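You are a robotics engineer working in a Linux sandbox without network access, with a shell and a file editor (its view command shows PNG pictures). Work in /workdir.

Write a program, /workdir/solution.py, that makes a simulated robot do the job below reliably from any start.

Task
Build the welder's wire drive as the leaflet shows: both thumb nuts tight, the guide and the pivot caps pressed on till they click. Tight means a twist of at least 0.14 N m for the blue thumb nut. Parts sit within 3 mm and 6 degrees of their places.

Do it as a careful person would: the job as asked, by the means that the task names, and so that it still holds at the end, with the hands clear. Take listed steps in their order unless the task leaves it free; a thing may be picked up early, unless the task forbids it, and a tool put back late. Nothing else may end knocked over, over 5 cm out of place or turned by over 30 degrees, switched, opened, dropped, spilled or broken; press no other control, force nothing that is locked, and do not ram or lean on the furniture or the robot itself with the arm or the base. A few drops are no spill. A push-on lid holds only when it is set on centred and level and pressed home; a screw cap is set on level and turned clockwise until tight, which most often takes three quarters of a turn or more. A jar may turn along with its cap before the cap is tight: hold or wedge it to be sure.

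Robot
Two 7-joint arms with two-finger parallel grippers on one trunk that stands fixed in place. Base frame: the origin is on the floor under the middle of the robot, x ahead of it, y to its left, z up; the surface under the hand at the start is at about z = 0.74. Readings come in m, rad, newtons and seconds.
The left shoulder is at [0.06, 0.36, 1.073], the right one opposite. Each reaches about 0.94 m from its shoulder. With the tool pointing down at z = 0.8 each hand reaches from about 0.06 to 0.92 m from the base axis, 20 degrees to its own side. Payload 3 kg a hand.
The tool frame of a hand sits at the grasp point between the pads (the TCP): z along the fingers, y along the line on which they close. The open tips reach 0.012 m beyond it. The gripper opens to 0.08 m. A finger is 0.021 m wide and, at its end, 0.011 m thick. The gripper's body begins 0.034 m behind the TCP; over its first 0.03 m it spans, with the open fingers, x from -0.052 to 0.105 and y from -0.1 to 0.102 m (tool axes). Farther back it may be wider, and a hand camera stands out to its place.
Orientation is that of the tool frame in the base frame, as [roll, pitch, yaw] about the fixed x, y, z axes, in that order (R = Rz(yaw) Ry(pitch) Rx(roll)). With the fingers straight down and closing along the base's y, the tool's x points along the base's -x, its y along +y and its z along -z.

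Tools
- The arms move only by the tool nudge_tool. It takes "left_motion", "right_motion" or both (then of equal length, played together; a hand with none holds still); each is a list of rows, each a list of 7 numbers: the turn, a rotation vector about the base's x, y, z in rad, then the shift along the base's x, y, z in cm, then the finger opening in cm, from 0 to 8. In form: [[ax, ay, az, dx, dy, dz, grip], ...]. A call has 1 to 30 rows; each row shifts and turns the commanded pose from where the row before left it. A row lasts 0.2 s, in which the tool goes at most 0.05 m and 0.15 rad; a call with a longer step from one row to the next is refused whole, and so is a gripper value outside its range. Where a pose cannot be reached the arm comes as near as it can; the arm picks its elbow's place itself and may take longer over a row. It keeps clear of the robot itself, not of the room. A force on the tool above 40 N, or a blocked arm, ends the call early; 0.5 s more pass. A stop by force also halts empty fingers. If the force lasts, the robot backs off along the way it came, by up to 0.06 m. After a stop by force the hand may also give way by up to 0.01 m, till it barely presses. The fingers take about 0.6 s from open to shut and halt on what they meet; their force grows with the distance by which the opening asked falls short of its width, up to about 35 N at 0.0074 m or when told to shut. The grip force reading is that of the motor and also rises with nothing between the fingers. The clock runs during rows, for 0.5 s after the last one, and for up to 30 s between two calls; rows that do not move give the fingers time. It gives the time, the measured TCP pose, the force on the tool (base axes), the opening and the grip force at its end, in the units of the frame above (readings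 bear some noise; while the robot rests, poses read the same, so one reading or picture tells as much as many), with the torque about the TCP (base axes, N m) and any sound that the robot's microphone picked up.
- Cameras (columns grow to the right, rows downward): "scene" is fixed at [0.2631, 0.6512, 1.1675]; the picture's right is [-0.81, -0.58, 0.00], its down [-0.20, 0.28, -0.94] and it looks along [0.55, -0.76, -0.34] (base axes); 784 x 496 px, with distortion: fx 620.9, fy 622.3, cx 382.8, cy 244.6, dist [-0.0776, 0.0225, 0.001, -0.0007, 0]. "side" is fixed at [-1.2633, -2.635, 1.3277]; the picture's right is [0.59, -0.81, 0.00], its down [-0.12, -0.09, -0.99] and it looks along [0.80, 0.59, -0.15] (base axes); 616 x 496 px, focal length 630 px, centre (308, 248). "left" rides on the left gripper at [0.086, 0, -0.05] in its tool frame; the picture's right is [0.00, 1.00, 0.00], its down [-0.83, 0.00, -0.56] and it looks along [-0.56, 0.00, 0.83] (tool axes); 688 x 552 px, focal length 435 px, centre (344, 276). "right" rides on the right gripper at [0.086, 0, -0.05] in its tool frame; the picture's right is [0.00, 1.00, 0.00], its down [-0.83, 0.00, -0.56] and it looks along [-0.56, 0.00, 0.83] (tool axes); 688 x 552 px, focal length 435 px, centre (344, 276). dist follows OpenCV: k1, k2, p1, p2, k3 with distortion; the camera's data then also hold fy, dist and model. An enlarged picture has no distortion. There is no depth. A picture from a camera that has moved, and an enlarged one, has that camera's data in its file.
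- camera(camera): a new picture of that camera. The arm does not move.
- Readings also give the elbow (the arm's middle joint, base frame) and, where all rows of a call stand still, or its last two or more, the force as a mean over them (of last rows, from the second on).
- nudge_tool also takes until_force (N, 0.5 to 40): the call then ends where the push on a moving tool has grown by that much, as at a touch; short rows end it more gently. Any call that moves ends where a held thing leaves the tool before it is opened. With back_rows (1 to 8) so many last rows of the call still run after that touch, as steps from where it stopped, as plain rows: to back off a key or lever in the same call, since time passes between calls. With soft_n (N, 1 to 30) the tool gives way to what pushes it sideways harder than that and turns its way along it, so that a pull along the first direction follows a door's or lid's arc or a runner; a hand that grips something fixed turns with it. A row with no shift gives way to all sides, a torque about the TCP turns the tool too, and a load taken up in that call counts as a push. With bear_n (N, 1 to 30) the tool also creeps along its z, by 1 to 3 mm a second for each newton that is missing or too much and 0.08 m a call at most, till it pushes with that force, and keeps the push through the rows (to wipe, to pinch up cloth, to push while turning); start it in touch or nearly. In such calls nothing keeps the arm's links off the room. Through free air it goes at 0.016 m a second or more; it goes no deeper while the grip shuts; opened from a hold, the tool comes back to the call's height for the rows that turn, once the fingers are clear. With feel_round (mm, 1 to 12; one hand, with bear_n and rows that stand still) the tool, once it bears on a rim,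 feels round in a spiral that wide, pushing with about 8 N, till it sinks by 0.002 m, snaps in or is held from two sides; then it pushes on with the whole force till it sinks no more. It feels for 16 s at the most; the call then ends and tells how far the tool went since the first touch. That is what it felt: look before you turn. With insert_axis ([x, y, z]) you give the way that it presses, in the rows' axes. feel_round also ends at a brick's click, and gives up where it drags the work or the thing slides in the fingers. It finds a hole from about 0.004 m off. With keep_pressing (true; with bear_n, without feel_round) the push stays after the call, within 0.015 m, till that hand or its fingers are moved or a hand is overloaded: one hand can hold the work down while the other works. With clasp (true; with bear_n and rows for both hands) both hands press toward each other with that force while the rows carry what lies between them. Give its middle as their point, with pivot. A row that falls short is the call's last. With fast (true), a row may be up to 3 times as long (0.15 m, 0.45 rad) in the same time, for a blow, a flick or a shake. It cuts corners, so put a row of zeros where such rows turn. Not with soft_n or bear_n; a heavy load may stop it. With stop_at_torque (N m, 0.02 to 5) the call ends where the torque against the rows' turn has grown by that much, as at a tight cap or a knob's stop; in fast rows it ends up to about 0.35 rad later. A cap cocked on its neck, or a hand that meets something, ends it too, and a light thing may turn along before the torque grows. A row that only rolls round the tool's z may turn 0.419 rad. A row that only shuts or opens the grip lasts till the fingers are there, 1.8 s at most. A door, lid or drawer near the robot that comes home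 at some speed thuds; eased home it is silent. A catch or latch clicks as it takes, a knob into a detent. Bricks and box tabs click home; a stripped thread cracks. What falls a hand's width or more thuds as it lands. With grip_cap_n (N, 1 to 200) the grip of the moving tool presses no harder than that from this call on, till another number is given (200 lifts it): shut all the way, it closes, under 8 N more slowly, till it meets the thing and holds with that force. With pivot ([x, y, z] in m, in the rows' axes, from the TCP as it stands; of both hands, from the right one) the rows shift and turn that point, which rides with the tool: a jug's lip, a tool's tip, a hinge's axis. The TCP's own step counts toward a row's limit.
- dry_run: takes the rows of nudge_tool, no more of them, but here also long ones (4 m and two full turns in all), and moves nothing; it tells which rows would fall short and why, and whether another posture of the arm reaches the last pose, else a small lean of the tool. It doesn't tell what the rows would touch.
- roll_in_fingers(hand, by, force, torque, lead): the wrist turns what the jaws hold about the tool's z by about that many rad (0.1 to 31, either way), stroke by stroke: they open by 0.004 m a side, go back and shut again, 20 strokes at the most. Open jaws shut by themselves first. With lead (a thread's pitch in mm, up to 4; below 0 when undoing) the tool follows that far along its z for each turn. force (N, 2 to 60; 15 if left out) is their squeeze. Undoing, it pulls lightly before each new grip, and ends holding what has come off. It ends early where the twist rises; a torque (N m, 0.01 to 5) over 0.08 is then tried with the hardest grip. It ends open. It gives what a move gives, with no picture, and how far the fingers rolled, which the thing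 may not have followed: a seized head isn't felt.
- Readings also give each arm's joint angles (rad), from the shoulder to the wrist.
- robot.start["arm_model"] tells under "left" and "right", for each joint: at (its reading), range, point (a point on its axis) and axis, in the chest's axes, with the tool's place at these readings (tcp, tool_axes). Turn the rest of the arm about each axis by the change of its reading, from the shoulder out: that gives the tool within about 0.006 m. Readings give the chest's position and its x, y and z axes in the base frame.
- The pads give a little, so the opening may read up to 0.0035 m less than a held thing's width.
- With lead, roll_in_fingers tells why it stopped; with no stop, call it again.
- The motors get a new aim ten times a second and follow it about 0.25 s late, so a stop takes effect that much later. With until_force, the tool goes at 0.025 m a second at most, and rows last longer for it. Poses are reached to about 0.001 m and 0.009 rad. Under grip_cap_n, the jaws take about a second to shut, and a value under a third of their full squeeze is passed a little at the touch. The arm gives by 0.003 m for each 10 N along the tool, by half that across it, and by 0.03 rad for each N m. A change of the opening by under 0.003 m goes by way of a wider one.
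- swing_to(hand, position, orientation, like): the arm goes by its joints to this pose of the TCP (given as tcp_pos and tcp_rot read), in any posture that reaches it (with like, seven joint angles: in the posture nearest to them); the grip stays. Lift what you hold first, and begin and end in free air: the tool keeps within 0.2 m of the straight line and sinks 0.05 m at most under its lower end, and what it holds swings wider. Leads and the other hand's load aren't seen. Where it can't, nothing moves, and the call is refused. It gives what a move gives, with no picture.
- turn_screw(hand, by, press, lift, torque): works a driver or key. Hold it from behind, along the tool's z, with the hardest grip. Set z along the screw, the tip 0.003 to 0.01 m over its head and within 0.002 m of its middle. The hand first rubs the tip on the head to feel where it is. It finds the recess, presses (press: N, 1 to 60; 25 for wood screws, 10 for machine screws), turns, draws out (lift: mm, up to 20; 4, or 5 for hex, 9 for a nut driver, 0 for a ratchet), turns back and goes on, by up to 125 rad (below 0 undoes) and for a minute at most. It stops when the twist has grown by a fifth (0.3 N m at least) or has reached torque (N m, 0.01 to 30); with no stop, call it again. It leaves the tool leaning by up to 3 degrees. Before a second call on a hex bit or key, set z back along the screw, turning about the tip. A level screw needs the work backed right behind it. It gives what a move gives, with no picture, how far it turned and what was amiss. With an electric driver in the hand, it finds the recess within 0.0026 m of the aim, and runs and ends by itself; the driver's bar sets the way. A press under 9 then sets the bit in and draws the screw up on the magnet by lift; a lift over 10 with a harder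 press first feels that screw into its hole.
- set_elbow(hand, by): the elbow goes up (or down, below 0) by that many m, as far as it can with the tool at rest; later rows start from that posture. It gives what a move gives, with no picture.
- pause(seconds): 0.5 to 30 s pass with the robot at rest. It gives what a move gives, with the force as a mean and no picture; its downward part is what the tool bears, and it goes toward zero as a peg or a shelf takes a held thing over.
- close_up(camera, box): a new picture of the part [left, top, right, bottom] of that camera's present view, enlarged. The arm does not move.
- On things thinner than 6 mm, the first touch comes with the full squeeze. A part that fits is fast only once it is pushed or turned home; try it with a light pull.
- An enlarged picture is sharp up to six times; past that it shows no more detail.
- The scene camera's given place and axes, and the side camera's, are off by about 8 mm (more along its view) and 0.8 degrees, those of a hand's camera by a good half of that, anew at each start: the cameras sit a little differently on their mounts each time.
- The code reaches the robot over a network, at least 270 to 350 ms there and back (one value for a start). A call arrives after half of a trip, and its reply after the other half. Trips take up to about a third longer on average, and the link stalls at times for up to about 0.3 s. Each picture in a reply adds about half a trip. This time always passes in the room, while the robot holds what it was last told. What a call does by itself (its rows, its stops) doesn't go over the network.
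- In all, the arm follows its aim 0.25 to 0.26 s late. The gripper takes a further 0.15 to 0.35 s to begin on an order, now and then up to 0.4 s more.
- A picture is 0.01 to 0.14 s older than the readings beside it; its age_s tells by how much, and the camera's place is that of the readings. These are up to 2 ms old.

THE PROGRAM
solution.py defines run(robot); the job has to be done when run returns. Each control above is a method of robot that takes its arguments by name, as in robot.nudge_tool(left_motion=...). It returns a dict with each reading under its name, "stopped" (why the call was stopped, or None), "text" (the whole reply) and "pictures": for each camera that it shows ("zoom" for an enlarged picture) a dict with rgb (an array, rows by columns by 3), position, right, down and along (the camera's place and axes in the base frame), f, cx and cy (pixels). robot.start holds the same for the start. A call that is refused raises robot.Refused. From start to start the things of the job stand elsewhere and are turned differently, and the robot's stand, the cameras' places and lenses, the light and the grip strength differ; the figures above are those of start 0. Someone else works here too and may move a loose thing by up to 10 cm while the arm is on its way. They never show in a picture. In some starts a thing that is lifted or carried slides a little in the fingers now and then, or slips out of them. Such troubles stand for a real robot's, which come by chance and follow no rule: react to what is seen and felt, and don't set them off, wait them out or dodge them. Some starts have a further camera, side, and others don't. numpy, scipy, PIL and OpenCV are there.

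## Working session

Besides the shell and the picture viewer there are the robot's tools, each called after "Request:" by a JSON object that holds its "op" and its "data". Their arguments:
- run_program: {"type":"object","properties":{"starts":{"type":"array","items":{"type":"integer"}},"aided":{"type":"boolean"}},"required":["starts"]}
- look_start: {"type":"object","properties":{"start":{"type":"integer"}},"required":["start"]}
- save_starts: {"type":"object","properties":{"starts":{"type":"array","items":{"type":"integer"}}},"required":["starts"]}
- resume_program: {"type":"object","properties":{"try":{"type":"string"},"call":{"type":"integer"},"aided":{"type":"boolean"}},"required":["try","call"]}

Start 0 reads:
time_s: 0.0
left_tcp_pos: [0.6373, 0.2823, 1.0293]
left_tcp_rot: [-3.141, 0.0, 3.142]
left_contact_force: [0.1, -0.1, -0.5]
left_moment: [-0.01, 0.04, 0.06]
left_opening: 0.0801
left_grasp_force: 0.0
left_joint angles: [0.093, 0.141, 0.042, 1.998, -0.007, 1.0, 0.138]
left_elbow: [0.1836, 0.3462, 1.3733]
right_tcp_pos: [0.5727, -0.3126, 1.0274]
right_tcp_rot: [3.141, 0.0, 3.141]
right_contact_force: [0.1, -0.6, 0.2]
right_moment: [0.0, 0.02, -0.01]
right_opening: 0.0801
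right_grasp_force: 0.1
right_joint angles: [0.072, -0.047, 0.021, 2.244, 0.002, 0.944, 0.093]
right_elbow: [0.1275, -0.3547, 1.3933]
chest position: [-0.0001, 0.0001, 1.0729]
chest axes: [[1.0, -0.0004, 0.0], [0.0004, 1.0, 0.0], [0.0, 0.0, 1.0]]
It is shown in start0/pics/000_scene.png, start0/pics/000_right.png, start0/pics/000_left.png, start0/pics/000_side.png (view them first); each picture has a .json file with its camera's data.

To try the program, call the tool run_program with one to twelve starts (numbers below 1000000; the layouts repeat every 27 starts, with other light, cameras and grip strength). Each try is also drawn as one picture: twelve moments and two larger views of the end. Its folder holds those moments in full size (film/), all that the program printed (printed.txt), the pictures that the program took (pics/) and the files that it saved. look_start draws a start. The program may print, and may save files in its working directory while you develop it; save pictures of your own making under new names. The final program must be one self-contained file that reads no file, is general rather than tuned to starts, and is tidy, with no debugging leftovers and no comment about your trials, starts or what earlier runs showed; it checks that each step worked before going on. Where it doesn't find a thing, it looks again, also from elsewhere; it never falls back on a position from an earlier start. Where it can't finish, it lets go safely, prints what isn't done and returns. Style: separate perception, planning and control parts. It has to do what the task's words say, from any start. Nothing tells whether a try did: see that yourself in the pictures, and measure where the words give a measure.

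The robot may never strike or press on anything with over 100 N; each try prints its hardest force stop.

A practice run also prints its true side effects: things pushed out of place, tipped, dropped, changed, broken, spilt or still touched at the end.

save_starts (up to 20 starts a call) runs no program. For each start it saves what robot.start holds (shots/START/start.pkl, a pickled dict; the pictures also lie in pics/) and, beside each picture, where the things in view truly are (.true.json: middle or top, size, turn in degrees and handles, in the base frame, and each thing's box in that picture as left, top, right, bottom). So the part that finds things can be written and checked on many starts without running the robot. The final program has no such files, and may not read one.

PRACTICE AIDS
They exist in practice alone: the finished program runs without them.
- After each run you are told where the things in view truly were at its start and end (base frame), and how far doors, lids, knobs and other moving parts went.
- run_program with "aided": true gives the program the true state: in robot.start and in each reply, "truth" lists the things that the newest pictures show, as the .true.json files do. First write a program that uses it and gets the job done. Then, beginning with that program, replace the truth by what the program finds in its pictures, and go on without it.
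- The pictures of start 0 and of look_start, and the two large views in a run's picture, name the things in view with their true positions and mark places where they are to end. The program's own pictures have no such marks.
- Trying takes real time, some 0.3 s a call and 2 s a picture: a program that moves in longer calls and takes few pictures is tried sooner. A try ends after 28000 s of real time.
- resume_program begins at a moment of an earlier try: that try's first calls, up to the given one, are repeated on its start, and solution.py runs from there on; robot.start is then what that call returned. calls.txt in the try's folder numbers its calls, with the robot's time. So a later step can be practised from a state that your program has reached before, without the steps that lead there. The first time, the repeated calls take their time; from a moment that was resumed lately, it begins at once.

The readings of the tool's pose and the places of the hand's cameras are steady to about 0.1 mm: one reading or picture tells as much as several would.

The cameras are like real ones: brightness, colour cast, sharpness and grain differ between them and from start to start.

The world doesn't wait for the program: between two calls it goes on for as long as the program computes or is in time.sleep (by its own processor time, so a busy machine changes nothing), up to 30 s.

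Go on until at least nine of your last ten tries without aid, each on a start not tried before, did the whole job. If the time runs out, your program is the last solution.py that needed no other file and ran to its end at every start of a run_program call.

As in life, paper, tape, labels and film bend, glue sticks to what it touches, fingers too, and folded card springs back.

```bash
cd /workdir; ls -laR . | head -50; cat start0/pics/*.json; nproc; free -g
```

```text
.:
total 16
drwxr-xr-x  4 agent agent 4096 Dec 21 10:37 .
drwxr-xr-x 22 root  root  4096 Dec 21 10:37 ..
drwxr-xr-x  2 agent agent 4096 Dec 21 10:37 pics
drwxr-xr-x  3 agent agent 4096 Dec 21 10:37 start0

./pics:
total 8
drwxr-xr-x 2 agent agent 4096 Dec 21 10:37 .
drwxr-xr-x 4 agent agent 4096 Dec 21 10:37 ..

./start0:
total 12
drwxr-xr-x 3 agent agent 4096 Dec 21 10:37 .
drwxr-xr-x 4 agent agent 4096 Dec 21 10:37 ..
drwxr-xr-x 2 agent agent 4096 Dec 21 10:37 pics

./start0/pics:
total 1796
drwxr-xr-x 2 agent agent   4096 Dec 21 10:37 .
drwxr-xr-x 3 agent agent   4096 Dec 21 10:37 ..
-rw-r--r-- 1 agent agent    190 Jan  1  1970 000_left.json
-rw-r--r-- 1 agent agent 400422 Jan  1  1970 000_left.png
-rw-r--r-- 1 agent agent    192 Jan  1  1970 000_right.json
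-rw-r--r-- 1 agent agent 434432 Jan  1  1970 000_right.png
-rw-r--r-- 1 agent agent    277 Jan  1  1970 000_scene.json
-rw-r--r-- 1 agent agent 542449 Jan  1  1970 000_scene.png
-rw-r--r-- 1 agent agent    199 Jan  1  1970 000_side.json
-rw-r--r-- 1 agent agent 426030 Jan  1  1970 000_side.png
{"position": [0.552, 0.2834, 1.08], "right": [0.0012, 1.0, 0.0001], "down": [0.827, -0.001, 0.5623], "along": [0.5623, -0.0006, -0.827], "f": 434.6, "cx": 344.0, "cy": 276.0, "age_s": 0.017}{"position": [0.4855, -0.3126, 1.0781], "right": [0.0017, 1.0, 0.0], "down": [0.8272, -0.0014, 0.562], "along": [0.562, -0.0009, -0.8272], "f": 434.6, "cx": 344.0, "cy": 276.0, "age_s": 0.021}{"position": [0.2631, 0.6512, 1.1675], "right": [-0.8113, -0.5846, 0.0], "down": [-0.2016, 0.2798, -0.9387], "along": [0.5487, -0.7616, -0.3448], "f": 620.9, "cx": 382.8, "cy": 244.6, "fy": 622.3, "dist": [-0.0776, 0.0225, 0.001, -0.0007, 0], "model": "radial", "age_s": 0.019}{"position": [-1.2633, -2.635, 1.3277], "right": [0.5925, -0.8055, 0.0], "down": [-0.1226, -0.0902, -0.9883], "along": [0.7962, 0.5856, -0.1522], "f": 629.5, "cx": 308.0, "cy": 248.0, "age_s": 0.032}2
               total        used        free      shared  buff/cache   available
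Mem:               3           0           3           0           0           3
Swap:              0           0           0
```

View /workdir/start0/pics/000_scene.png

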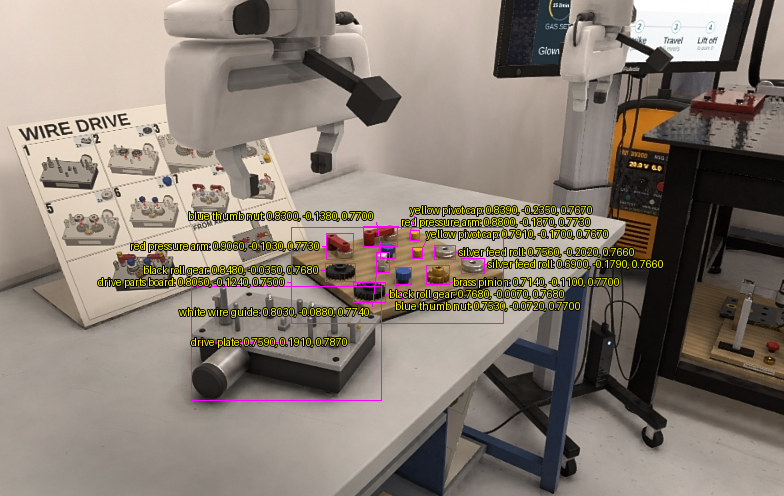

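View /workdir/start0/pics/000_right.png

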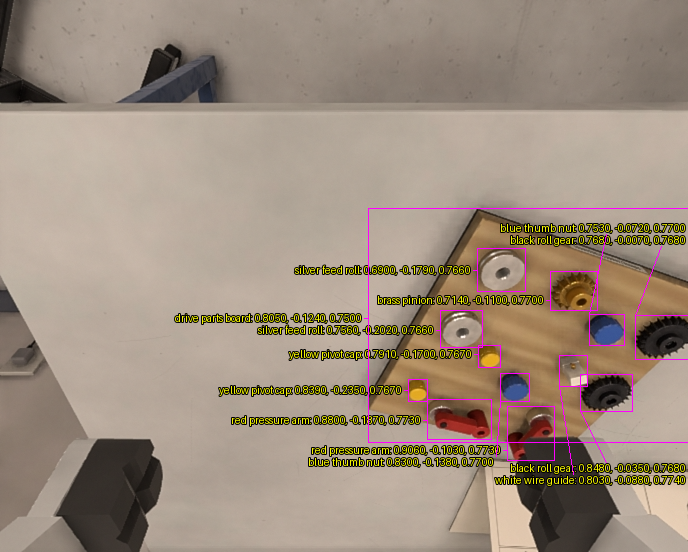

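View /workdir/start0/pics/000_left.png

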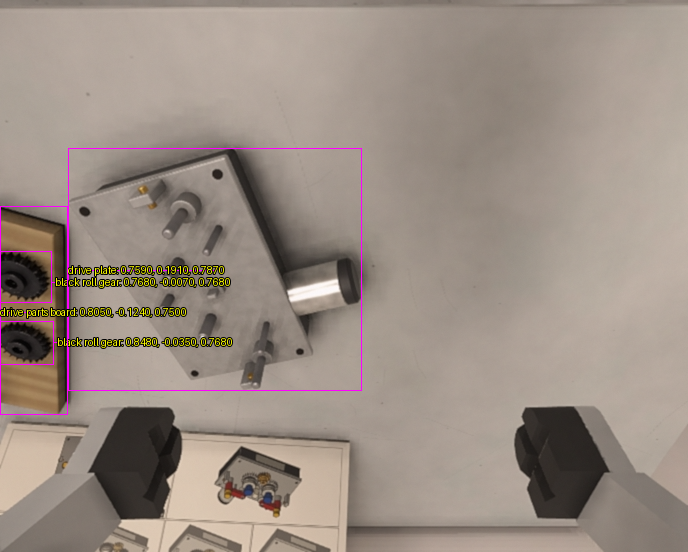

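View /workdir/start0/pics/000_side.png

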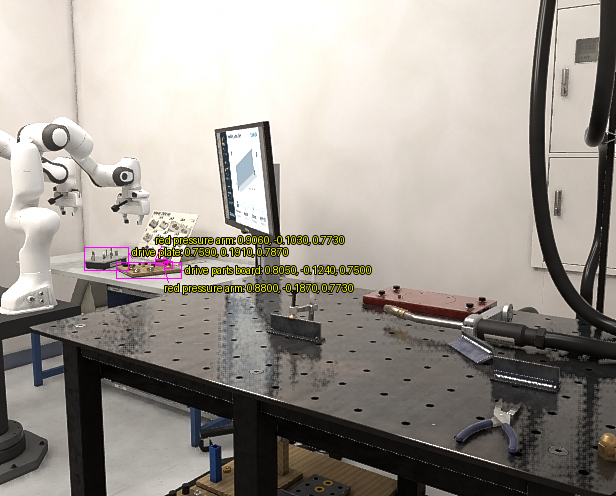

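Request:
{"op": "save_starts", "data": {"starts": [0,1,2,3,4,5,6,7,8,9,10,11,12,13]}}

```text
shots/0: start.pkl, pics/000_scene.true.json, pics/000_right.true.json, pics/000_left.true.json, pics/000_side.true.json
shots/1: start.pkl, pics/000_scene.true.json, pics/000_right.true.json, pics/000_left.true.json, pics/000_side.true.json
shots/2: start.pkl, pics/000_scene.true.json, pics/000_right.true.json, pics/000_left.true.json, pics/000_side.true.json
shots/3: start.pkl, pics/000_scene.true.json, pics/000_right.true.json, pics/000_left.true.json, pics/000_side.true.json
shots/4: start.pkl, pics/000_scene.true.json, pics/000_right.true.json, pics/000_left.true.json, pics/000_side.true.json
shots/5: start.pkl, pics/000_scene.true.json, pics/000_right.true.json, pics/000_left.true.json, pics/000_side.true.json
shots/6: start.pkl, pics/000_scene.true.json, pics/000_right.true.json, pics/000_left.true.json, pics/000_side.true.json
shots/7: start.pkl, pics/000_scene.true.json, pics/000_right.true.json, pics/000_left.true.json, pics/000_side.true.json
shots/8: start.pkl, pics/000_scene.true.json, pics/000_right.true.json, pics/000_left.true.json, pics/000_side.true.json
shots/9: start.pkl, pics/000_scene.true.json, pics/000_right.true.json, pics/000_left.true.json, pics/000_side.true.json
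shots/10: start.pkl, pics/000_scene.true.json, pics/000_right.true.json, pics/000_left.true.json, pics/000_side.true.json
shots/11: start.pkl, pics/000_scene.true.json, pics/000_right.true.json, pics/000_left.true.json, pics/000_side.true.json
shots/12: start.pkl, pics/000_scene.true.json, pics/000_right.true.json, pics/000_left.true.json, pics/000_side.true.json
shots/13: start.pkl, pics/000_scene.true.json, pics/000_right.true.json, pics/000_left.true.json, pics/000_side.true.json
```

```bash
cd /workdir; ls -R shots | head -40; cat shots/0/pics/*left*.true.json; python3 -c "
import pickle
d=pickle.load(open('shots/0/start.pkl','rb'))
for k,v in d.items():
    if k!='pictures': print(k,v)
print({k:list(v.keys()) for k,v in d['pictures'].items()})
"; python3 -V; pip list 2>/dev/null
```

```text
shots:
0
1
10
11
12
13
2
3
4
5
6
7
8
9

shots/0:
pics
start.pkl

shots/0/pics:
000_left.json
000_left.png
000_left.true.json
000_right.json
000_right.png
000_right.true.json
000_scene.json
000_scene.png
000_scene.true.json
000_side.json
000_side.png
000_side.true.json

shots/1:
pics
start.pkl

shots/1/pics:
000_left.json
{"time_s": 0.0, "things": [{"name": "drive plate", "centre": [0.759, 0.191, 0.787], "size": [0.204, 0.186, 0.095], "yaw": 15.0, "tilt": 0, "foot_top_z": [0.74, 0.835], "box": [68, 148, 361, 390]}, {"name": "brass pinion", "centre": [0.714, -0.11, 0.77], "size": [0.036, 0.036, 0.021], "yaw": 173.0, "tilt": 0, "foot_top_z": [0.76, 0.781]}, {"name": "black roll gear", "centre": [0.768, -0.007, 0.768], "size": [0.048, 0.047, 0.016], "yaw": 96.0, "tilt": 0, "foot_top_z": [0.76, 0.776], "box": [0, 251, 51, 302]}, {"name": "silver feed roll", "centre": [0.69, -0.179, 0.766], "size": [0.036, 0.036, 0.012], "yaw": -110.0, "tilt": 0, "foot_top_z": [0.76, 0.772]}, {"name":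 "red pressure arm", "centre": [0.906, -0.103, 0.773], "size": [0.068, 0.026, 0.026], "yaw": 160.0, "tilt": 0, "foot_top_z": [0.76, 0.786]}, {"name": "black roll gear", "centre": [0.848, -0.035, 0.768], "size": [0.048, 0.047, 0.016], "yaw": 145.0, "tilt": 0, "foot_top_z": [0.76, 0.776], "box": [0, 321, 53, 364]}, {"name": "silver feed roll", "centre": [0.756, -0.202, 0.766], "size": [0.036, 0.036, 0.012], "yaw": -110.0, "tilt": 0, "foot_top_z": [0.76, 0.772]}, {"name": "red pressure arm", "centre": [0.88, -0.187, 0.773], "size": [0.068, 0.026, 0.026], "yaw": -110.0, "tilt": 0, "foot_top_z": [0.76, 0.786]}, {"name": "blue thumb nut", "centre": [0.753, -0.072, 0.77], "size": [0.026, 0.026, 0.02], "yaw": -114.0, "tilt": 0, "foot_top_z": [0.76, 0.78]}, {"name": "yellow pivot cap", "centre": [0.791, -0.17, 0.767], "size": [0.018, 0.018, 0.014], "yaw": 147.0, "tilt": 0, "foot_top_z": [0.76, 0.774]}, {"name": "blue thumb nut", "centre": [0.83, -0.138, 0.77], "size": [0.026, 0.026, 0.02], "yaw": -110.0, "tilt": 0, "foot_top_z": [0.76, 0.78]}, {"name": "yellow pivot cap", "centre": [0.839, -0.235, 0.767], "size": [0.018, 0.018, 0.014], "yaw": -74.0, "tilt": 0, "foot_top_z": [0.76, 0.774]}, {"name": "white wire guide", "centre": [0.803, -0.088, 0.774], "size": [0.021, 0.015, 0.028], "yaw": 19.0, "tilt": 0, "foot_top_z": [0.76, 0.788]}, {"name": "drive parts board", "centre": [0.805, -0.124, 0.75], "size": [0.25, 0.25, 0.02], "yaw": -110.0, "tilt": 0, "foot_top_z": [0.74, 0.76], "box": [0, 206, 67, 414]}]}stopped None
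text time_s: 0.0
left_tcp_pos: [0.6373, 0.2823, 1.0293]
left_tcp_rot: [-3.141, 0.0, 3.142]
left_contact_force: [0.1, -0.1, -0.5]
left_moment: [-0.01, 0.04, 0.06]
left_opening: 0.0801
left_grasp_force: 0.0
left_joint angles: [0.093, 0.141, 0.042, 1.998, -0.007, 1.0, 0.138]
left_elbow: [0.1836, 0.3462, 1.3733]
right_tcp_pos: [0.5727, -0.3126, 1.0274]
right_tcp_rot: [3.141, 0.0, 3.141]
right_contact_force: [0.1, -0.6, 0.2]
right_moment: [0.0, 0.02, -0.01]
right_opening: 0.0801
right_grasp_force: 0.1
right_joint angles: [0.072, -0.047, 0.021, 2.244, 0.002, 0.944, 0.093]
right_elbow: [0.1275, -0.3547, 1.3933]
chest position: [-0.0001, 0.0001, 1.0729]
chest axes: [[1.0, -0.0004, 0.0], [0.0004, 1.0, 0.0], [0.0, 0.0, 1.0]]
time_s 0.0
left_tcp_pos [0.6373, 0.2823, 1.0293]
left_tcp_rot [-3.141, 0.0, 3.142]
left_contact_force [0.1, -0.1, -0.5]
left_moment [-0.01, 0.04, 0.06]
left_opening 0.0801
left_grasp_force 0.0
left_joint angles [0.093, 0.141, 0.042, 1.998, -0.007, 1.0, 0.138]
left_elbow [0.1836, 0.3462, 1.3733]
right_tcp_pos [0.5727, -0.3126, 1.0274]
right_tcp_rot [3.141, 0.0, 3.141]
right_contact_force [0.1, -0.6, 0.2]
right_moment [0.0, 0.02, -0.01]
right_opening 0.0801
right_grasp_force 0.1
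right_joint angles [0.072, -0.047, 0.021, 2.244, 0.002, 0.944, 0.093]
right_elbow [0.1275, -0.3547, 1.3933]
chest position [-0.0001, 0.0001, 1.0729]
chest axes [[1.0, -0.0004, 0.0], [0.0004, 1.0, 0.0], [0.0, 0.0, 1.0]]
arm_model {'left': {'at': [0.09268, 0.14224, 0.04206, 1.99858, -0.00716, 1.00077, 0.13788], 'range': [[-2.86234, 2.86234], [-1.72788, 1.72788], [-2.86234, 2.86234], [0.10472, 3.03687], [-2.86234, 2.86234], [-0.57596, 3.12414], [-3.64774, 2.07694]], 'point': [[0.06, 0.36, 0.0], [0.06, 0.36, 0.0], [0.1046, 0.3559, 0.3128], [0.1855, 0.3448, 0.3011], [0.5499, 0.2948, 0.1634], [0.5499, 0.2948, 0.1634], [0.6371, 0.2827, 0.0564]], 'axis': [[0.0, 0.0, -1.0], [0.0926, 0.9957, 0.0], [-0.1411, 0.0131, -0.9899], [0.1339, 0.991, -0.006], [-0.834, 0.1159, 0.5395], [0.1377, 0.9905, 0.0], [-0.0001, 0.0, 1.0]], 'slides': [False, False, False, False, False, False, False], 'tcp': [0.6371, 0.2827, -0.0436], 'tool_axes': [[-1.0, 0.0003, -0.0001], [0.0003, 1.0, 0.0], [0.0001, 0.0, -1.0]]}, 'right': {'at': [0.07103, -0.04747, 0.02112, 2.24432, 0.00122, 0.94457, 0.0918], 'range': [[-2.86234, 2.86234], [-1.72788, 1.72788], [-2.86234, 2.86234], [0.10472, 3.03687], [-2.86234, 2.86234], [-0.57596, 3.12414], [-3.64774, 2.07694]], 'point': [[0.06, -0.36, 0.0], [0.06, -0.36, 0.0], [0.0451, -0.3611, 0.3156], [0.1271, -0.3535, 0.3196], [0.4851, -0.3205, 0.1614], [0.4851, -0.3205, 0.1614], [0.5728, -0.3125, 0.0544]], 'axis': [[0.0, 0.0, 1.0], [-0.071, 0.9975, 0.0], [-0.0473, -0.0034, 0.9989], [-0.0921, 0.9958, -0.001], [0.8069, 0.074, -0.586], [-0.0914, 0.9958, -0.0001], [0.0001, -0.0001, -1.0]], 'slides': [False, False, False, False, False, False, False], 'tcp': [0.5728, -0.3125, -0.0456], 'tool_axes': [[-1.0, 0.0003, -0.0001], [0.0003, 1.0, -0.0001], [0.0001, -0.0001, -1.0]]}}
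{'scene': ['position', 'right', 'down', 'along', 'f', 'cx', 'cy', 'fy', 'dist', 'model', 'age_s', 'rgb'], 'right': ['position', 'right', 'down', 'along', 'f', 'cx', 'cy', 'age_s', 'rgb'], 'left': ['position', 'right', 'down', 'along', 'f', 'cx', 'cy', 'age_s', 'rgb'], 'side': ['position', 'right', 'down', 'along', 'f', 'cx', 'cy', 'age_s', 'rgb']}
Python 3.13.15
```

Request:
{"op": "save_starts", "data": {"starts": [14,15,16,17,18,19,20,21,22,23,24,25,26]}}

```text
shots/14: start.pkl, pics/000_scene.true.json, pics/000_right.true.json, pics/000_left.true.json, pics/000_side.true.json
shots/15: start.pkl, pics/000_scene.true.json, pics/000_right.true.json, pics/000_left.true.json, pics/000_side.true.json
shots/16: start.pkl, pics/000_scene.true.json, pics/000_right.true.json, pics/000_left.true.json, pics/000_side.true.json
shots/17: start.pkl, pics/000_scene.true.json, pics/000_right.true.json, pics/000_left.true.json, pics/000_side.true.json
shots/18: start.pkl, pics/000_scene.true.json, pics/000_right.true.json, pics/000_left.true.json, pics/000_side.true.json
shots/19: start.pkl, pics/000_scene.true.json, pics/000_right.true.json, pics/000_left.true.json, pics/000_side.true.json
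shots/20: start.pkl, pics/000_scene.true.json, pics/000_right.true.json, pics/000_left.true.json, pics/000_side.true.json
shots/21: start.pkl, pics/000_scene.true.json, pics/000_right.true.json, pics/000_left.true.json, pics/000_side.true.json
shots/22: start.pkl, pics/000_scene.true.json, pics/000_right.true.json, pics/000_left.true.json, pics/000_side.true.json
shots/23: start.pkl, pics/000_scene.true.json, pics/000_right.true.json, pics/000_left.true.json, pics/000_side.true.json
shots/24: start.pkl, pics/000_scene.true.json, pics/000_right.true.json, pics/000_left.true.json, pics/000_side.true.json
shots/25: start.pkl, pics/000_scene.true.json, pics/000_right.true.json, pics/000_left.true.json, pics/000_side.true.json
shots/26: start.pkl, pics/000_scene.true.json, pics/000_right.true.json, pics/000_left.true.json, pics/000_side.true.json
```

```bash
cd /workdir; python3 -c "
import numpy, scipy, cv2, PIL; print(numpy.__version__, scipy.__version__, cv2.__version__, PIL.__version__)
import importlib.metadata as m
print([d.name for d in m.distributions()])
"; which gcc g++ cc
mkdir -p tools v; cat > tools/sheet.py <<'E'
import sys,cv2,numpy as np
def sheet(files,out,cols=3,w=520):
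    ims=[]
    for f in files:
        im=cv2.imread(f) if isinstance(f,str) else f
        im=cv2.resize(im,(w,int(im.shape[0]*w/im.shape[1])),interpolation=cv2.INTER_AREA if im.shape[1]>w else cv2.INTER_CUBIC)
        if isinstance(f,str): cv2.putText(im,f[-32:],(3,14),0,0.45,(0,0,255),1)
        ims.append(im)
    h=max(i.shape[0] for i in ims)
    rows=(len(ims)+cols-1)//cols
    S=np.zeros((rows*h,cols*w,3),np.uint8)
    for k,i in enumerate(ims): S[k//cols*h:k//cols*h+i.shape[0],k%cols*w:k%cols*w+w]=i
    cv2.imwrite(out,S)
if __name__=='__main__':
    sheet(sys.argv[4:],sys.argv[1],int(sys.argv[2]),int(sys.argv[3]))
E
python3 tools/sheet.py v/a.png 3 600 $(for i in 1 2 3 4 5 6 7 8 9; do echo shots/$i/pics/000_scene.png; done)
```

```text
2.3.5 1.16.1 4.12.0 12.3.0
['opencv-python-headless', 'PyOpenGL', 'scipy', 'pillow', 'fsspec', 'numpy', 'absl-py', 'glfw', 'mujoco', 'etils', 'typing_extensions', 'importlib_resources', 'zipp']which: no gcc in (/usr/local/sbin:/usr/local/bin:/usr/sbin:/usr/bin:/sbin:/bin)
which: no g++ in (/usr/local/sbin:/usr/local/bin:/usr/sbin:/usr/bin:/sbin:/bin)
which: no cc in (/usr/local/sbin:/usr/local/bin:/usr/sbin:/usr/bin:/sbin:/bin)
```

View /workdir/v/a.png

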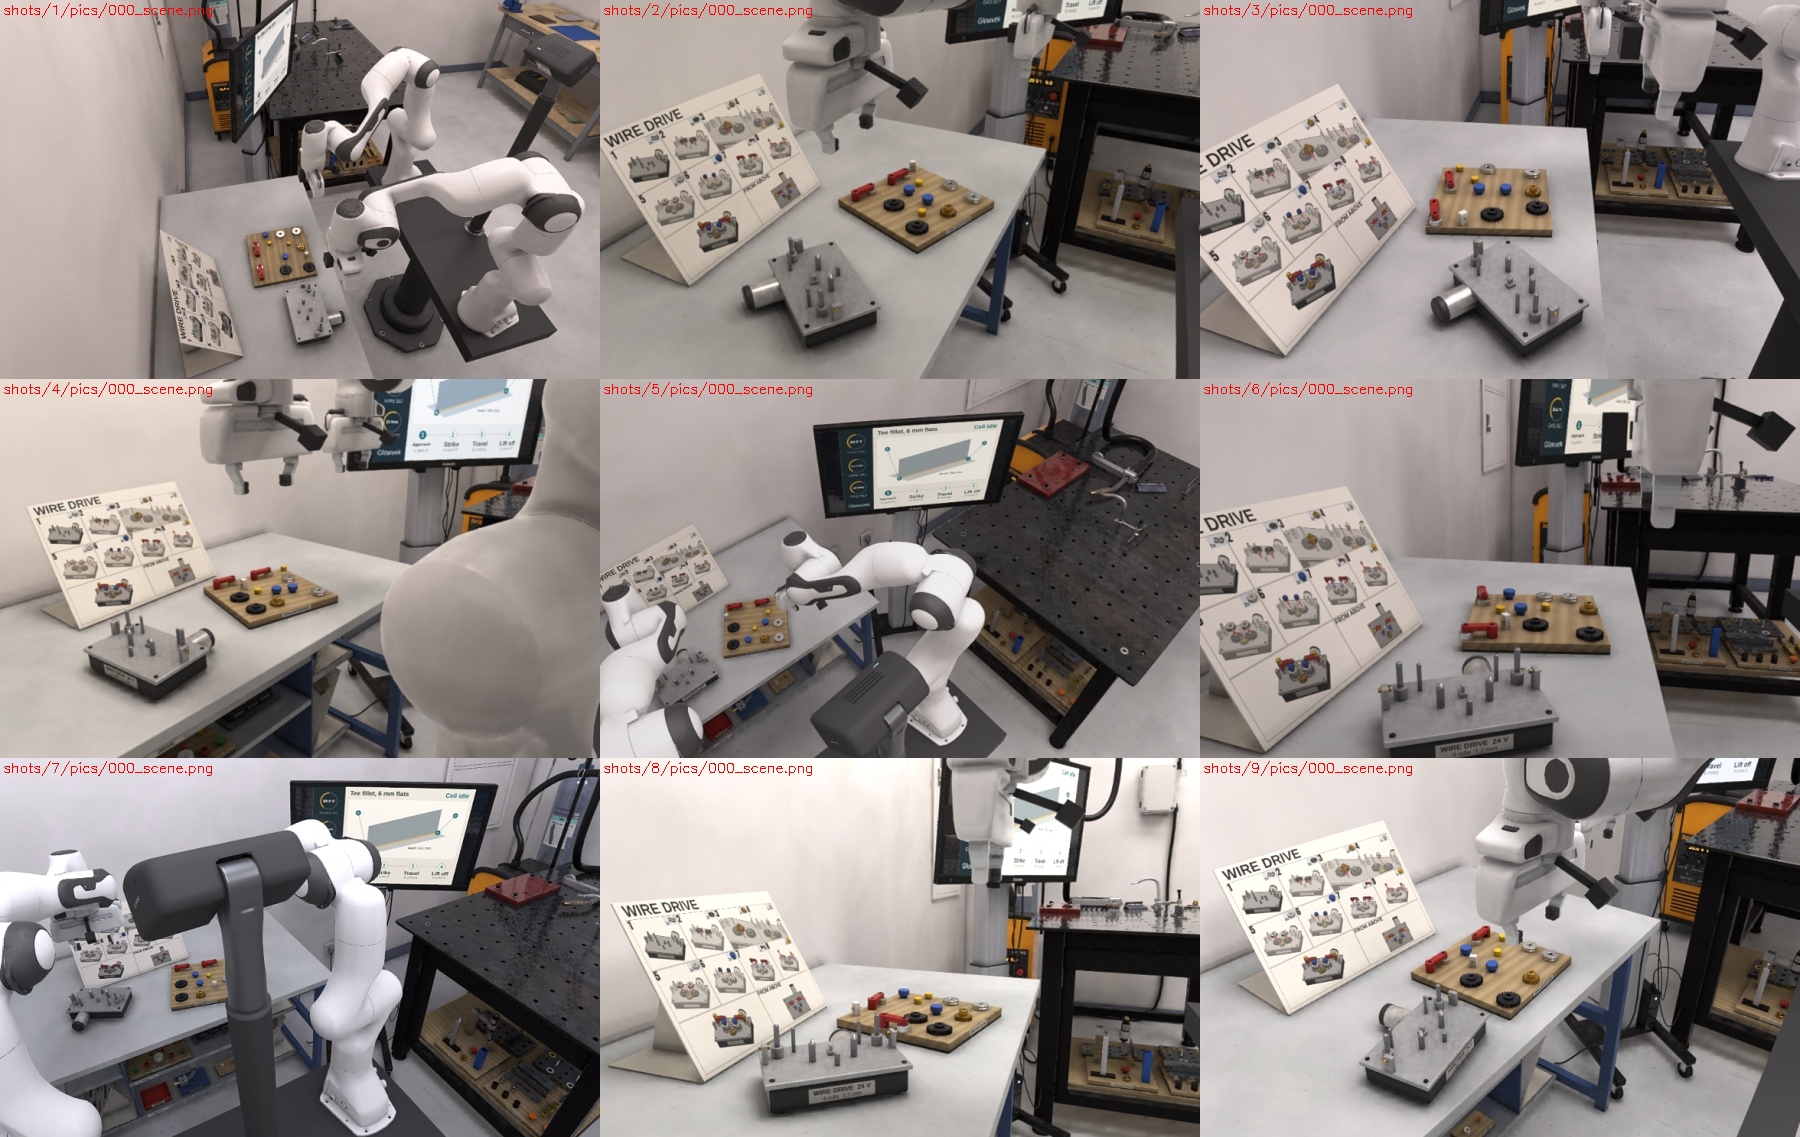

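```bash
cd /workdir; cat > tools/tab.py <<'E'
import json,pickle,glob,numpy as np
for s in range(27):
    d=pickle.load(open(f'shots/{s}/start.pkl','rb'))
    T={}
    th=json.load(open(f'shots/{s}/pics/000_left.true.json'))['things']
    for c in ['right','scene']:
        t2=json.load(open(f'shots/{s}/pics/000_{c}.true.json'))['things']
        if len(t2)>len(th): th=t2
    p=[t for t in th if t['name']=='drive plate'][0]; b=[t for t in th if t['name']=='drive parts board'][0]
    arms=[(t['centre'][:2],t['yaw']) for t in th if 'arm' in t['name']]
    print(s,len(th),'plate',p['centre'],p['yaw'],p['size'][:2],p['foot_top_z'],'board',b['centre'][:2],b['yaw'],'L',np.round(d['left_tcp_pos'],2),'R',np.round(d['right_tcp_pos'],2),arms, d['pictures']['left']['rgb'].shape, round(d['pictures']['left']['f']))
E
python3 tools/tab.py
```

```text
0 14 plate [0.759, 0.191, 0.787] 15.0 [0.204, 0.186] [0.74, 0.835] board [0.805, -0.124] -110.0 L [0.64 0.28 1.03] R [ 0.57 -0.31  1.03] [([0.906, -0.103], 160.0), ([0.88, -0.187], -110.0)] (552, 688, 3) 435
1 14 plate [0.646, 0.218, 0.787] 90.0 [0.204, 0.186] [0.74, 0.835] board [0.718, -0.061] -90.0 L [0.58 0.22 1.02] R [ 0.56 -0.18  1.  ] [([0.809, 0.015], -90.0), ([0.81, -0.095], -90.0)] (552, 688, 3) 435
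2 14 plate [0.749, 0.213, 0.787] -36.0 [0.204, 0.186] [0.74, 0.835] board [0.718, -0.166] -110.0 L [0.66 0.18 1.07] R [ 0.53 -0.32  1.05] [([0.83, -0.126], -110.0), ([0.793, -0.229], -110.0)] (552, 688, 3) 435
3 14 plate [0.68, 0.245, 0.787] -46.0 [0.204, 0.186] [0.74, 0.835] board [0.741, -0.077] -85.0 L [0.49 0.21 1.1 ] R [ 0.54 -0.17  1.04] [([0.842, 0.025], 107.0), ([0.839, -0.099], 108.0)] (552, 688, 3) 435
4 14 plate [0.688, 0.294, 0.787] -170.0 [0.204, 0.186] [0.74, 0.835] board [0.748, -0.061] -104.0 L [0.48 0.2  1.09] R [ 0.6  -0.21  1.07] [([0.855, -0.01], -104.0), ([0.829, -0.116], -104.0)] (552, 688, 3) 435
5 14 plate [0.708, 0.244, 0.787] -88.0 [0.204, 0.186] [0.74, 0.835] board [0.74, -0.076] -119.0 L [0.6  0.26 1.07] R [ 0.48 -0.2   1.06] [([0.857, -0.053], -119.0), ([0.805, -0.15], -119.0)] (552, 688, 3) 435
6 14 plate [0.785, 0.165, 0.787] -154.0 [0.204, 0.186] [0.74, 0.835] board [0.728, -0.172] -83.0 L [0.57 0.24 1.04] R [ 0.51 -0.35  1.04] [([0.812, -0.052], 14.0), ([0.844, -0.234], 110.0)] (552, 688, 3) 435
7 14 plate [0.759, 0.238, 0.787] 63.0 [0.204, 0.186] [0.74, 0.835] board [0.729, -0.151] -105.0 L [0.66 0.17 1.09] R [ 0.62 -0.3   1.04] [([0.837, -0.101], -105.0), ([0.809, -0.207], -105.0)] (552, 688, 3) 435
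8 14 plate [0.771, 0.165, 0.787] -139.0 [0.204, 0.186] [0.74, 0.835] board [0.721, -0.141] -102.0 L [0.54 0.17 1.05] R [ 0.63 -0.3   1.08] [([0.739, -0.029], 167.0), ([0.828, -0.153], -90.0)] (552, 688, 3) 435
9 14 plate [0.654, 0.286, 0.787] -78.0 [0.204, 0.186] [0.74, 0.835] board [0.709, -0.001] -87.0 L [0.47 0.21 1.01] R [ 0.58 -0.17  1.02] [([0.797, 0.081], -87.0), ([0.799, -0.067], 96.0)] (552, 688, 3) 435
10 14 plate [0.772, 0.313, 0.787] -151.0 [0.204, 0.186] [0.74, 0.835] board [0.755, -0.053] -77.0 L [0.47 0.26 1.01] R [ 0.61 -0.26  1.07] [([0.828, 0.042], -77.0), ([0.853, -0.065], -77.0)] (552, 688, 3) 435
11 14 plate [0.668, 0.254, 0.787] -94.0 [0.204, 0.186] [0.74, 0.835] board [0.718, -0.066] -94.0 L [0.52 0.16 1.1 ] R [ 0.67 -0.21  1.08] [([0.821, 0.021], 77.0), ([0.807, -0.107], -94.0)] (552, 688, 3) 435
12 14 plate [0.682, 0.294, 0.787] -28.0 [0.204, 0.186] [0.74, 0.835] board [0.71, -0.049] -104.0 L [0.52 0.27 1.01] R [ 0.66 -0.21  1.02] [([0.817, 0.003], -104.0), ([0.791, -0.104], -104.0)] (552, 688, 3) 435
13 14 plate [0.733, 0.184, 0.787] 52.0 [0.204, 0.186] [0.74, 0.835] board [0.764, -0.142] -75.0 L [0.53 0.21 1.05] R [ 0.59 -0.29  1.03] [([0.818, -0.042], 14.0), ([0.861, -0.151], -75.0)] (552, 688, 3) 435
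14 14 plate [0.727, 0.303, 0.787] 99.0 [0.204, 0.186] [0.74, 0.835] board [0.715, -0.038] -118.0 L [0.46 0.26 1.01] R [ 0.5  -0.17  1.08] [([0.852, -0.02], -117.0), ([0.794, -0.093], -43.0)] (552, 688, 3) 435
15 14 plate [0.738, 0.274, 0.787] -20.0 [0.204, 0.186] [0.74, 0.835] board [0.743, -0.173] -94.0 L [0.58 0.2  1.02] R [ 0.54 -0.3   1.11] [([0.848, -0.126], 51.0), ([0.832, -0.213], -94.0)] (552, 688, 3) 435
16 14 plate [0.812, 0.288, 0.787] 82.0 [0.204, 0.186] [0.74, 0.835] board [0.753, -0.07] -84.0 L [0.62 0.22 1.07] R [ 0.62 -0.23  1.04] [([0.837, 0.015], -84.0), ([0.848, -0.094], -84.0)] (552, 688, 3) 435
17 14 plate [0.786, 0.265, 0.787] 10.0 [0.204, 0.186] [0.74, 0.835] board [0.752, -0.089] -101.0 L [0.59 0.2  1.04] R [ 0.56 -0.31  1.08] [([0.855, -0.003], 10.0), ([0.844, -0.139], 114.0)] (552, 688, 3) 435
18 14 plate [0.728, 0.132, 0.787] 176.0 [0.204, 0.186] [0.74, 0.835] board [0.734, -0.139] -83.0 L [0.51 0.17 1.04] R [ 0.56 -0.27  1.01] [([0.829, -0.078], 92.0), ([0.83, -0.162], -83.0)] (552, 688, 3) 435
19 14 plate [0.671, 0.436, 0.787] 32.0 [0.204, 0.186] [0.74, 0.835] board [0.734, -0.017] -100.0 L [0.51 0.28 1.02] R [ 0.64 -0.19  1.01] [([0.838, 0.041], -100.0), ([0.816, -0.072], 63.0)] (552, 688, 3) 435
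20 14 plate [0.786, 0.225, 0.787] -27.0 [0.204, 0.186] [0.74, 0.835] board [0.765, -0.143] -89.0 L [0.66 0.23 1.07] R [ 0.5  -0.21  1.1 ] [([0.856, -0.066], -89.0), ([0.85, -0.206], 180.0)] (552, 688, 3) 435
21 14 plate [0.719, 0.283, 0.787] 1.0 [0.204, 0.186] [0.74, 0.835] board [0.735, -0.066] -66.0 L [0.54 0.3  1.05] R [ 0.54 -0.21  1.09] [([0.789, 0.041], -66.0), ([0.837, -0.043], -83.0)] (552, 688, 3) 435
22 14 plate [0.841, 0.236, 0.787] -79.0 [0.204, 0.186] [0.74, 0.835] board [0.753, -0.075] -91.0 L [0.5  0.24 1.08] R [ 0.51 -0.18  1.04] [([0.846, 0.0], -91.0), ([0.844, -0.11], -91.0)] (552, 688, 3) 435
23 14 plate [0.664, 0.273, 0.787] -180.0 [0.204, 0.186] [0.74, 0.835] board [0.717, -0.034] -97.0 L [0.49 0.21 1.04] R [ 0.63 -0.15  1.01] [([0.837, 0.05], -99.0), ([0.805, -0.078], -97.0)] (552, 688, 3) 435
24 14 plate [0.684, 0.312, 0.787] -116.0 [0.204, 0.186] [0.74, 0.835] board [0.714, -0.079] -81.0 L [0.5  0.29 1.09] R [ 0.55 -0.16  1.05] [([0.793, 0.011], -81.0), ([0.81, -0.098], -81.0)] (552, 688, 3) 435
25 14 plate [0.76, 0.223, 0.787] 35.0 [0.204, 0.186] [0.74, 0.835] board [0.765, -0.083] -90.0 L [0.48 0.21 1.01] R [ 0.54 -0.31  1.05] [([0.857, -0.008], -90.0), ([0.856, -0.118], -90.0)] (552, 688, 3) 435
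26 14 plate [0.819, 0.223, 0.787] 20.0 [0.204, 0.186] [0.74, 0.835] board [0.748, -0.092] -109.0 L [0.52 0.22 1.1 ] R [ 0.53 -0.18  1.04] [([0.86, -0.051], -109.0), ([0.823, -0.155], -109.0)] (552, 688, 3) 435
```

```bash
cd /workdir; python3 tools/sheet.py v/a.png 4 480 $(for i in 1 2 3 4 5 6 7 8; do echo shots/$i/pics/000_right.png shots/$i/pics/000_left.png; done)
```

```text
(no output)
```

View /workdir/v/a.png

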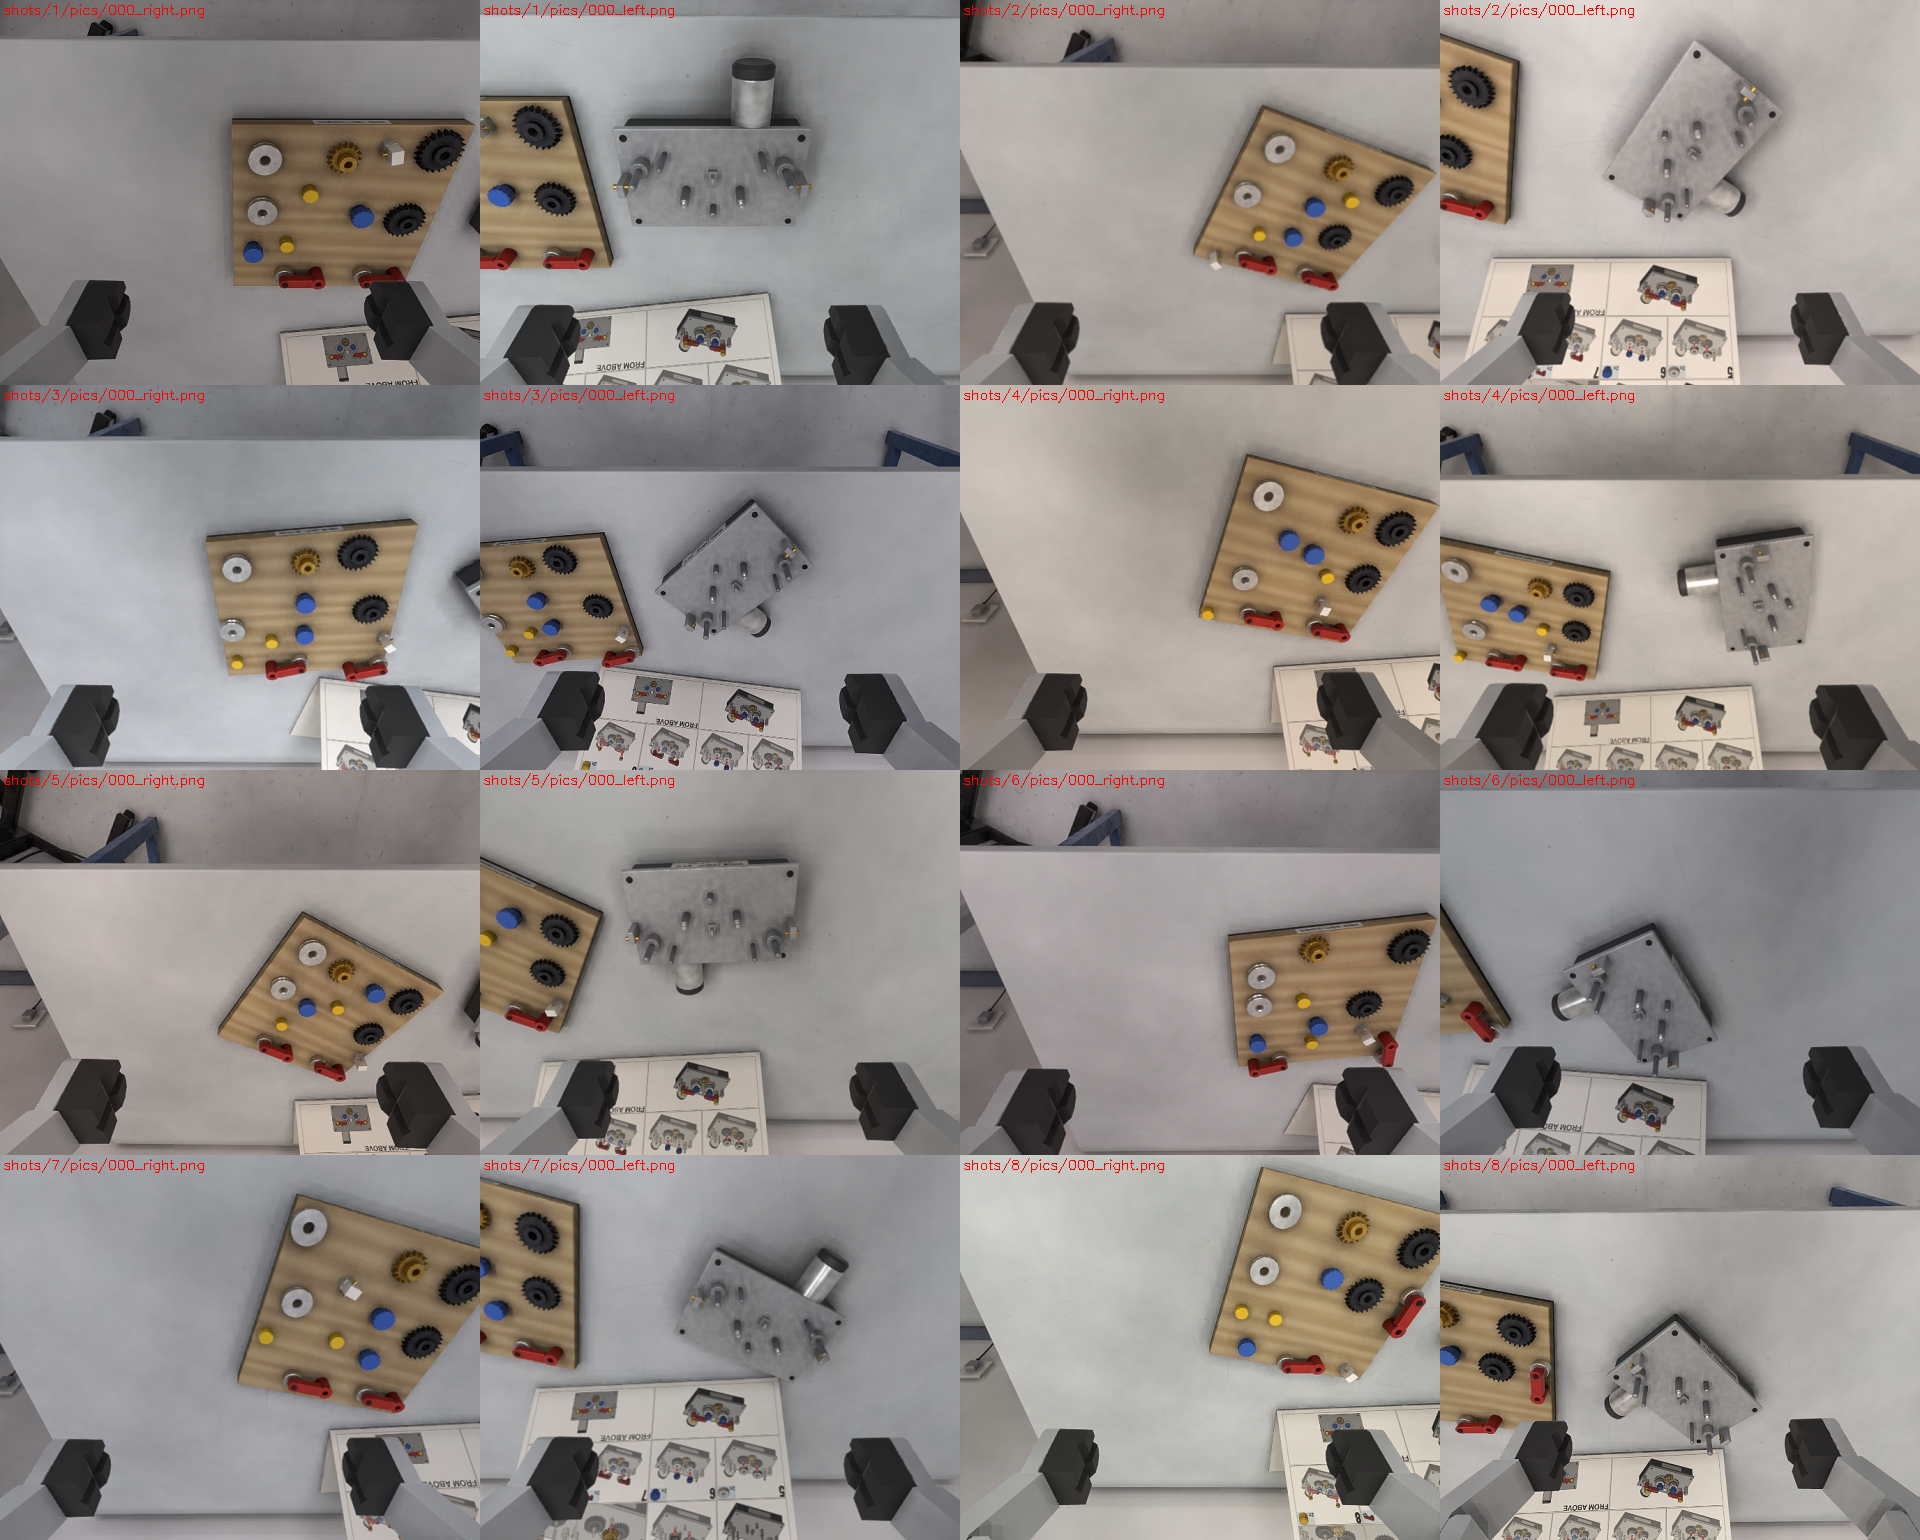

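```bash
cd /workdir; cat > solution.py <<'E'
import numpy as np
def run(robot):
    print(robot.start.keys())
    print(robot.start.get('truth'))
    for b in ([0,160,320,430],[20,180,170,280],[130,170,280,270],[40,250,190,350],[150,235,300,335],[80,310,230,410],[170,290,320,390]):
        r=robot.close_up(camera='scene',box=b)
    print(r['text']); print({k:v for k,v in r['pictures']['zoom'].items() if k!='rgb'}, r['pictures']['zoom']['rgb'].shape)
    r=robot.close_up(camera='scene',box=[200,320,420,480])
    r=robot.close_up(camera='scene',box=[300,280,540,400])
    r=robot.close_up(camera='left',box=[220,180,500,440])
    print(r['text']); print({k:v for k,v in r['pictures']['zoom'].items() if k!='rgb'}, r['pictures']['zoom']['rgb'].shape)
    r=robot.nudge_tool(left_motion=[[0,0,0,0,0,1,8]])
    print(r['text'], r.keys(), r['pictures'].keys())
E
```

```text
(no output)
```

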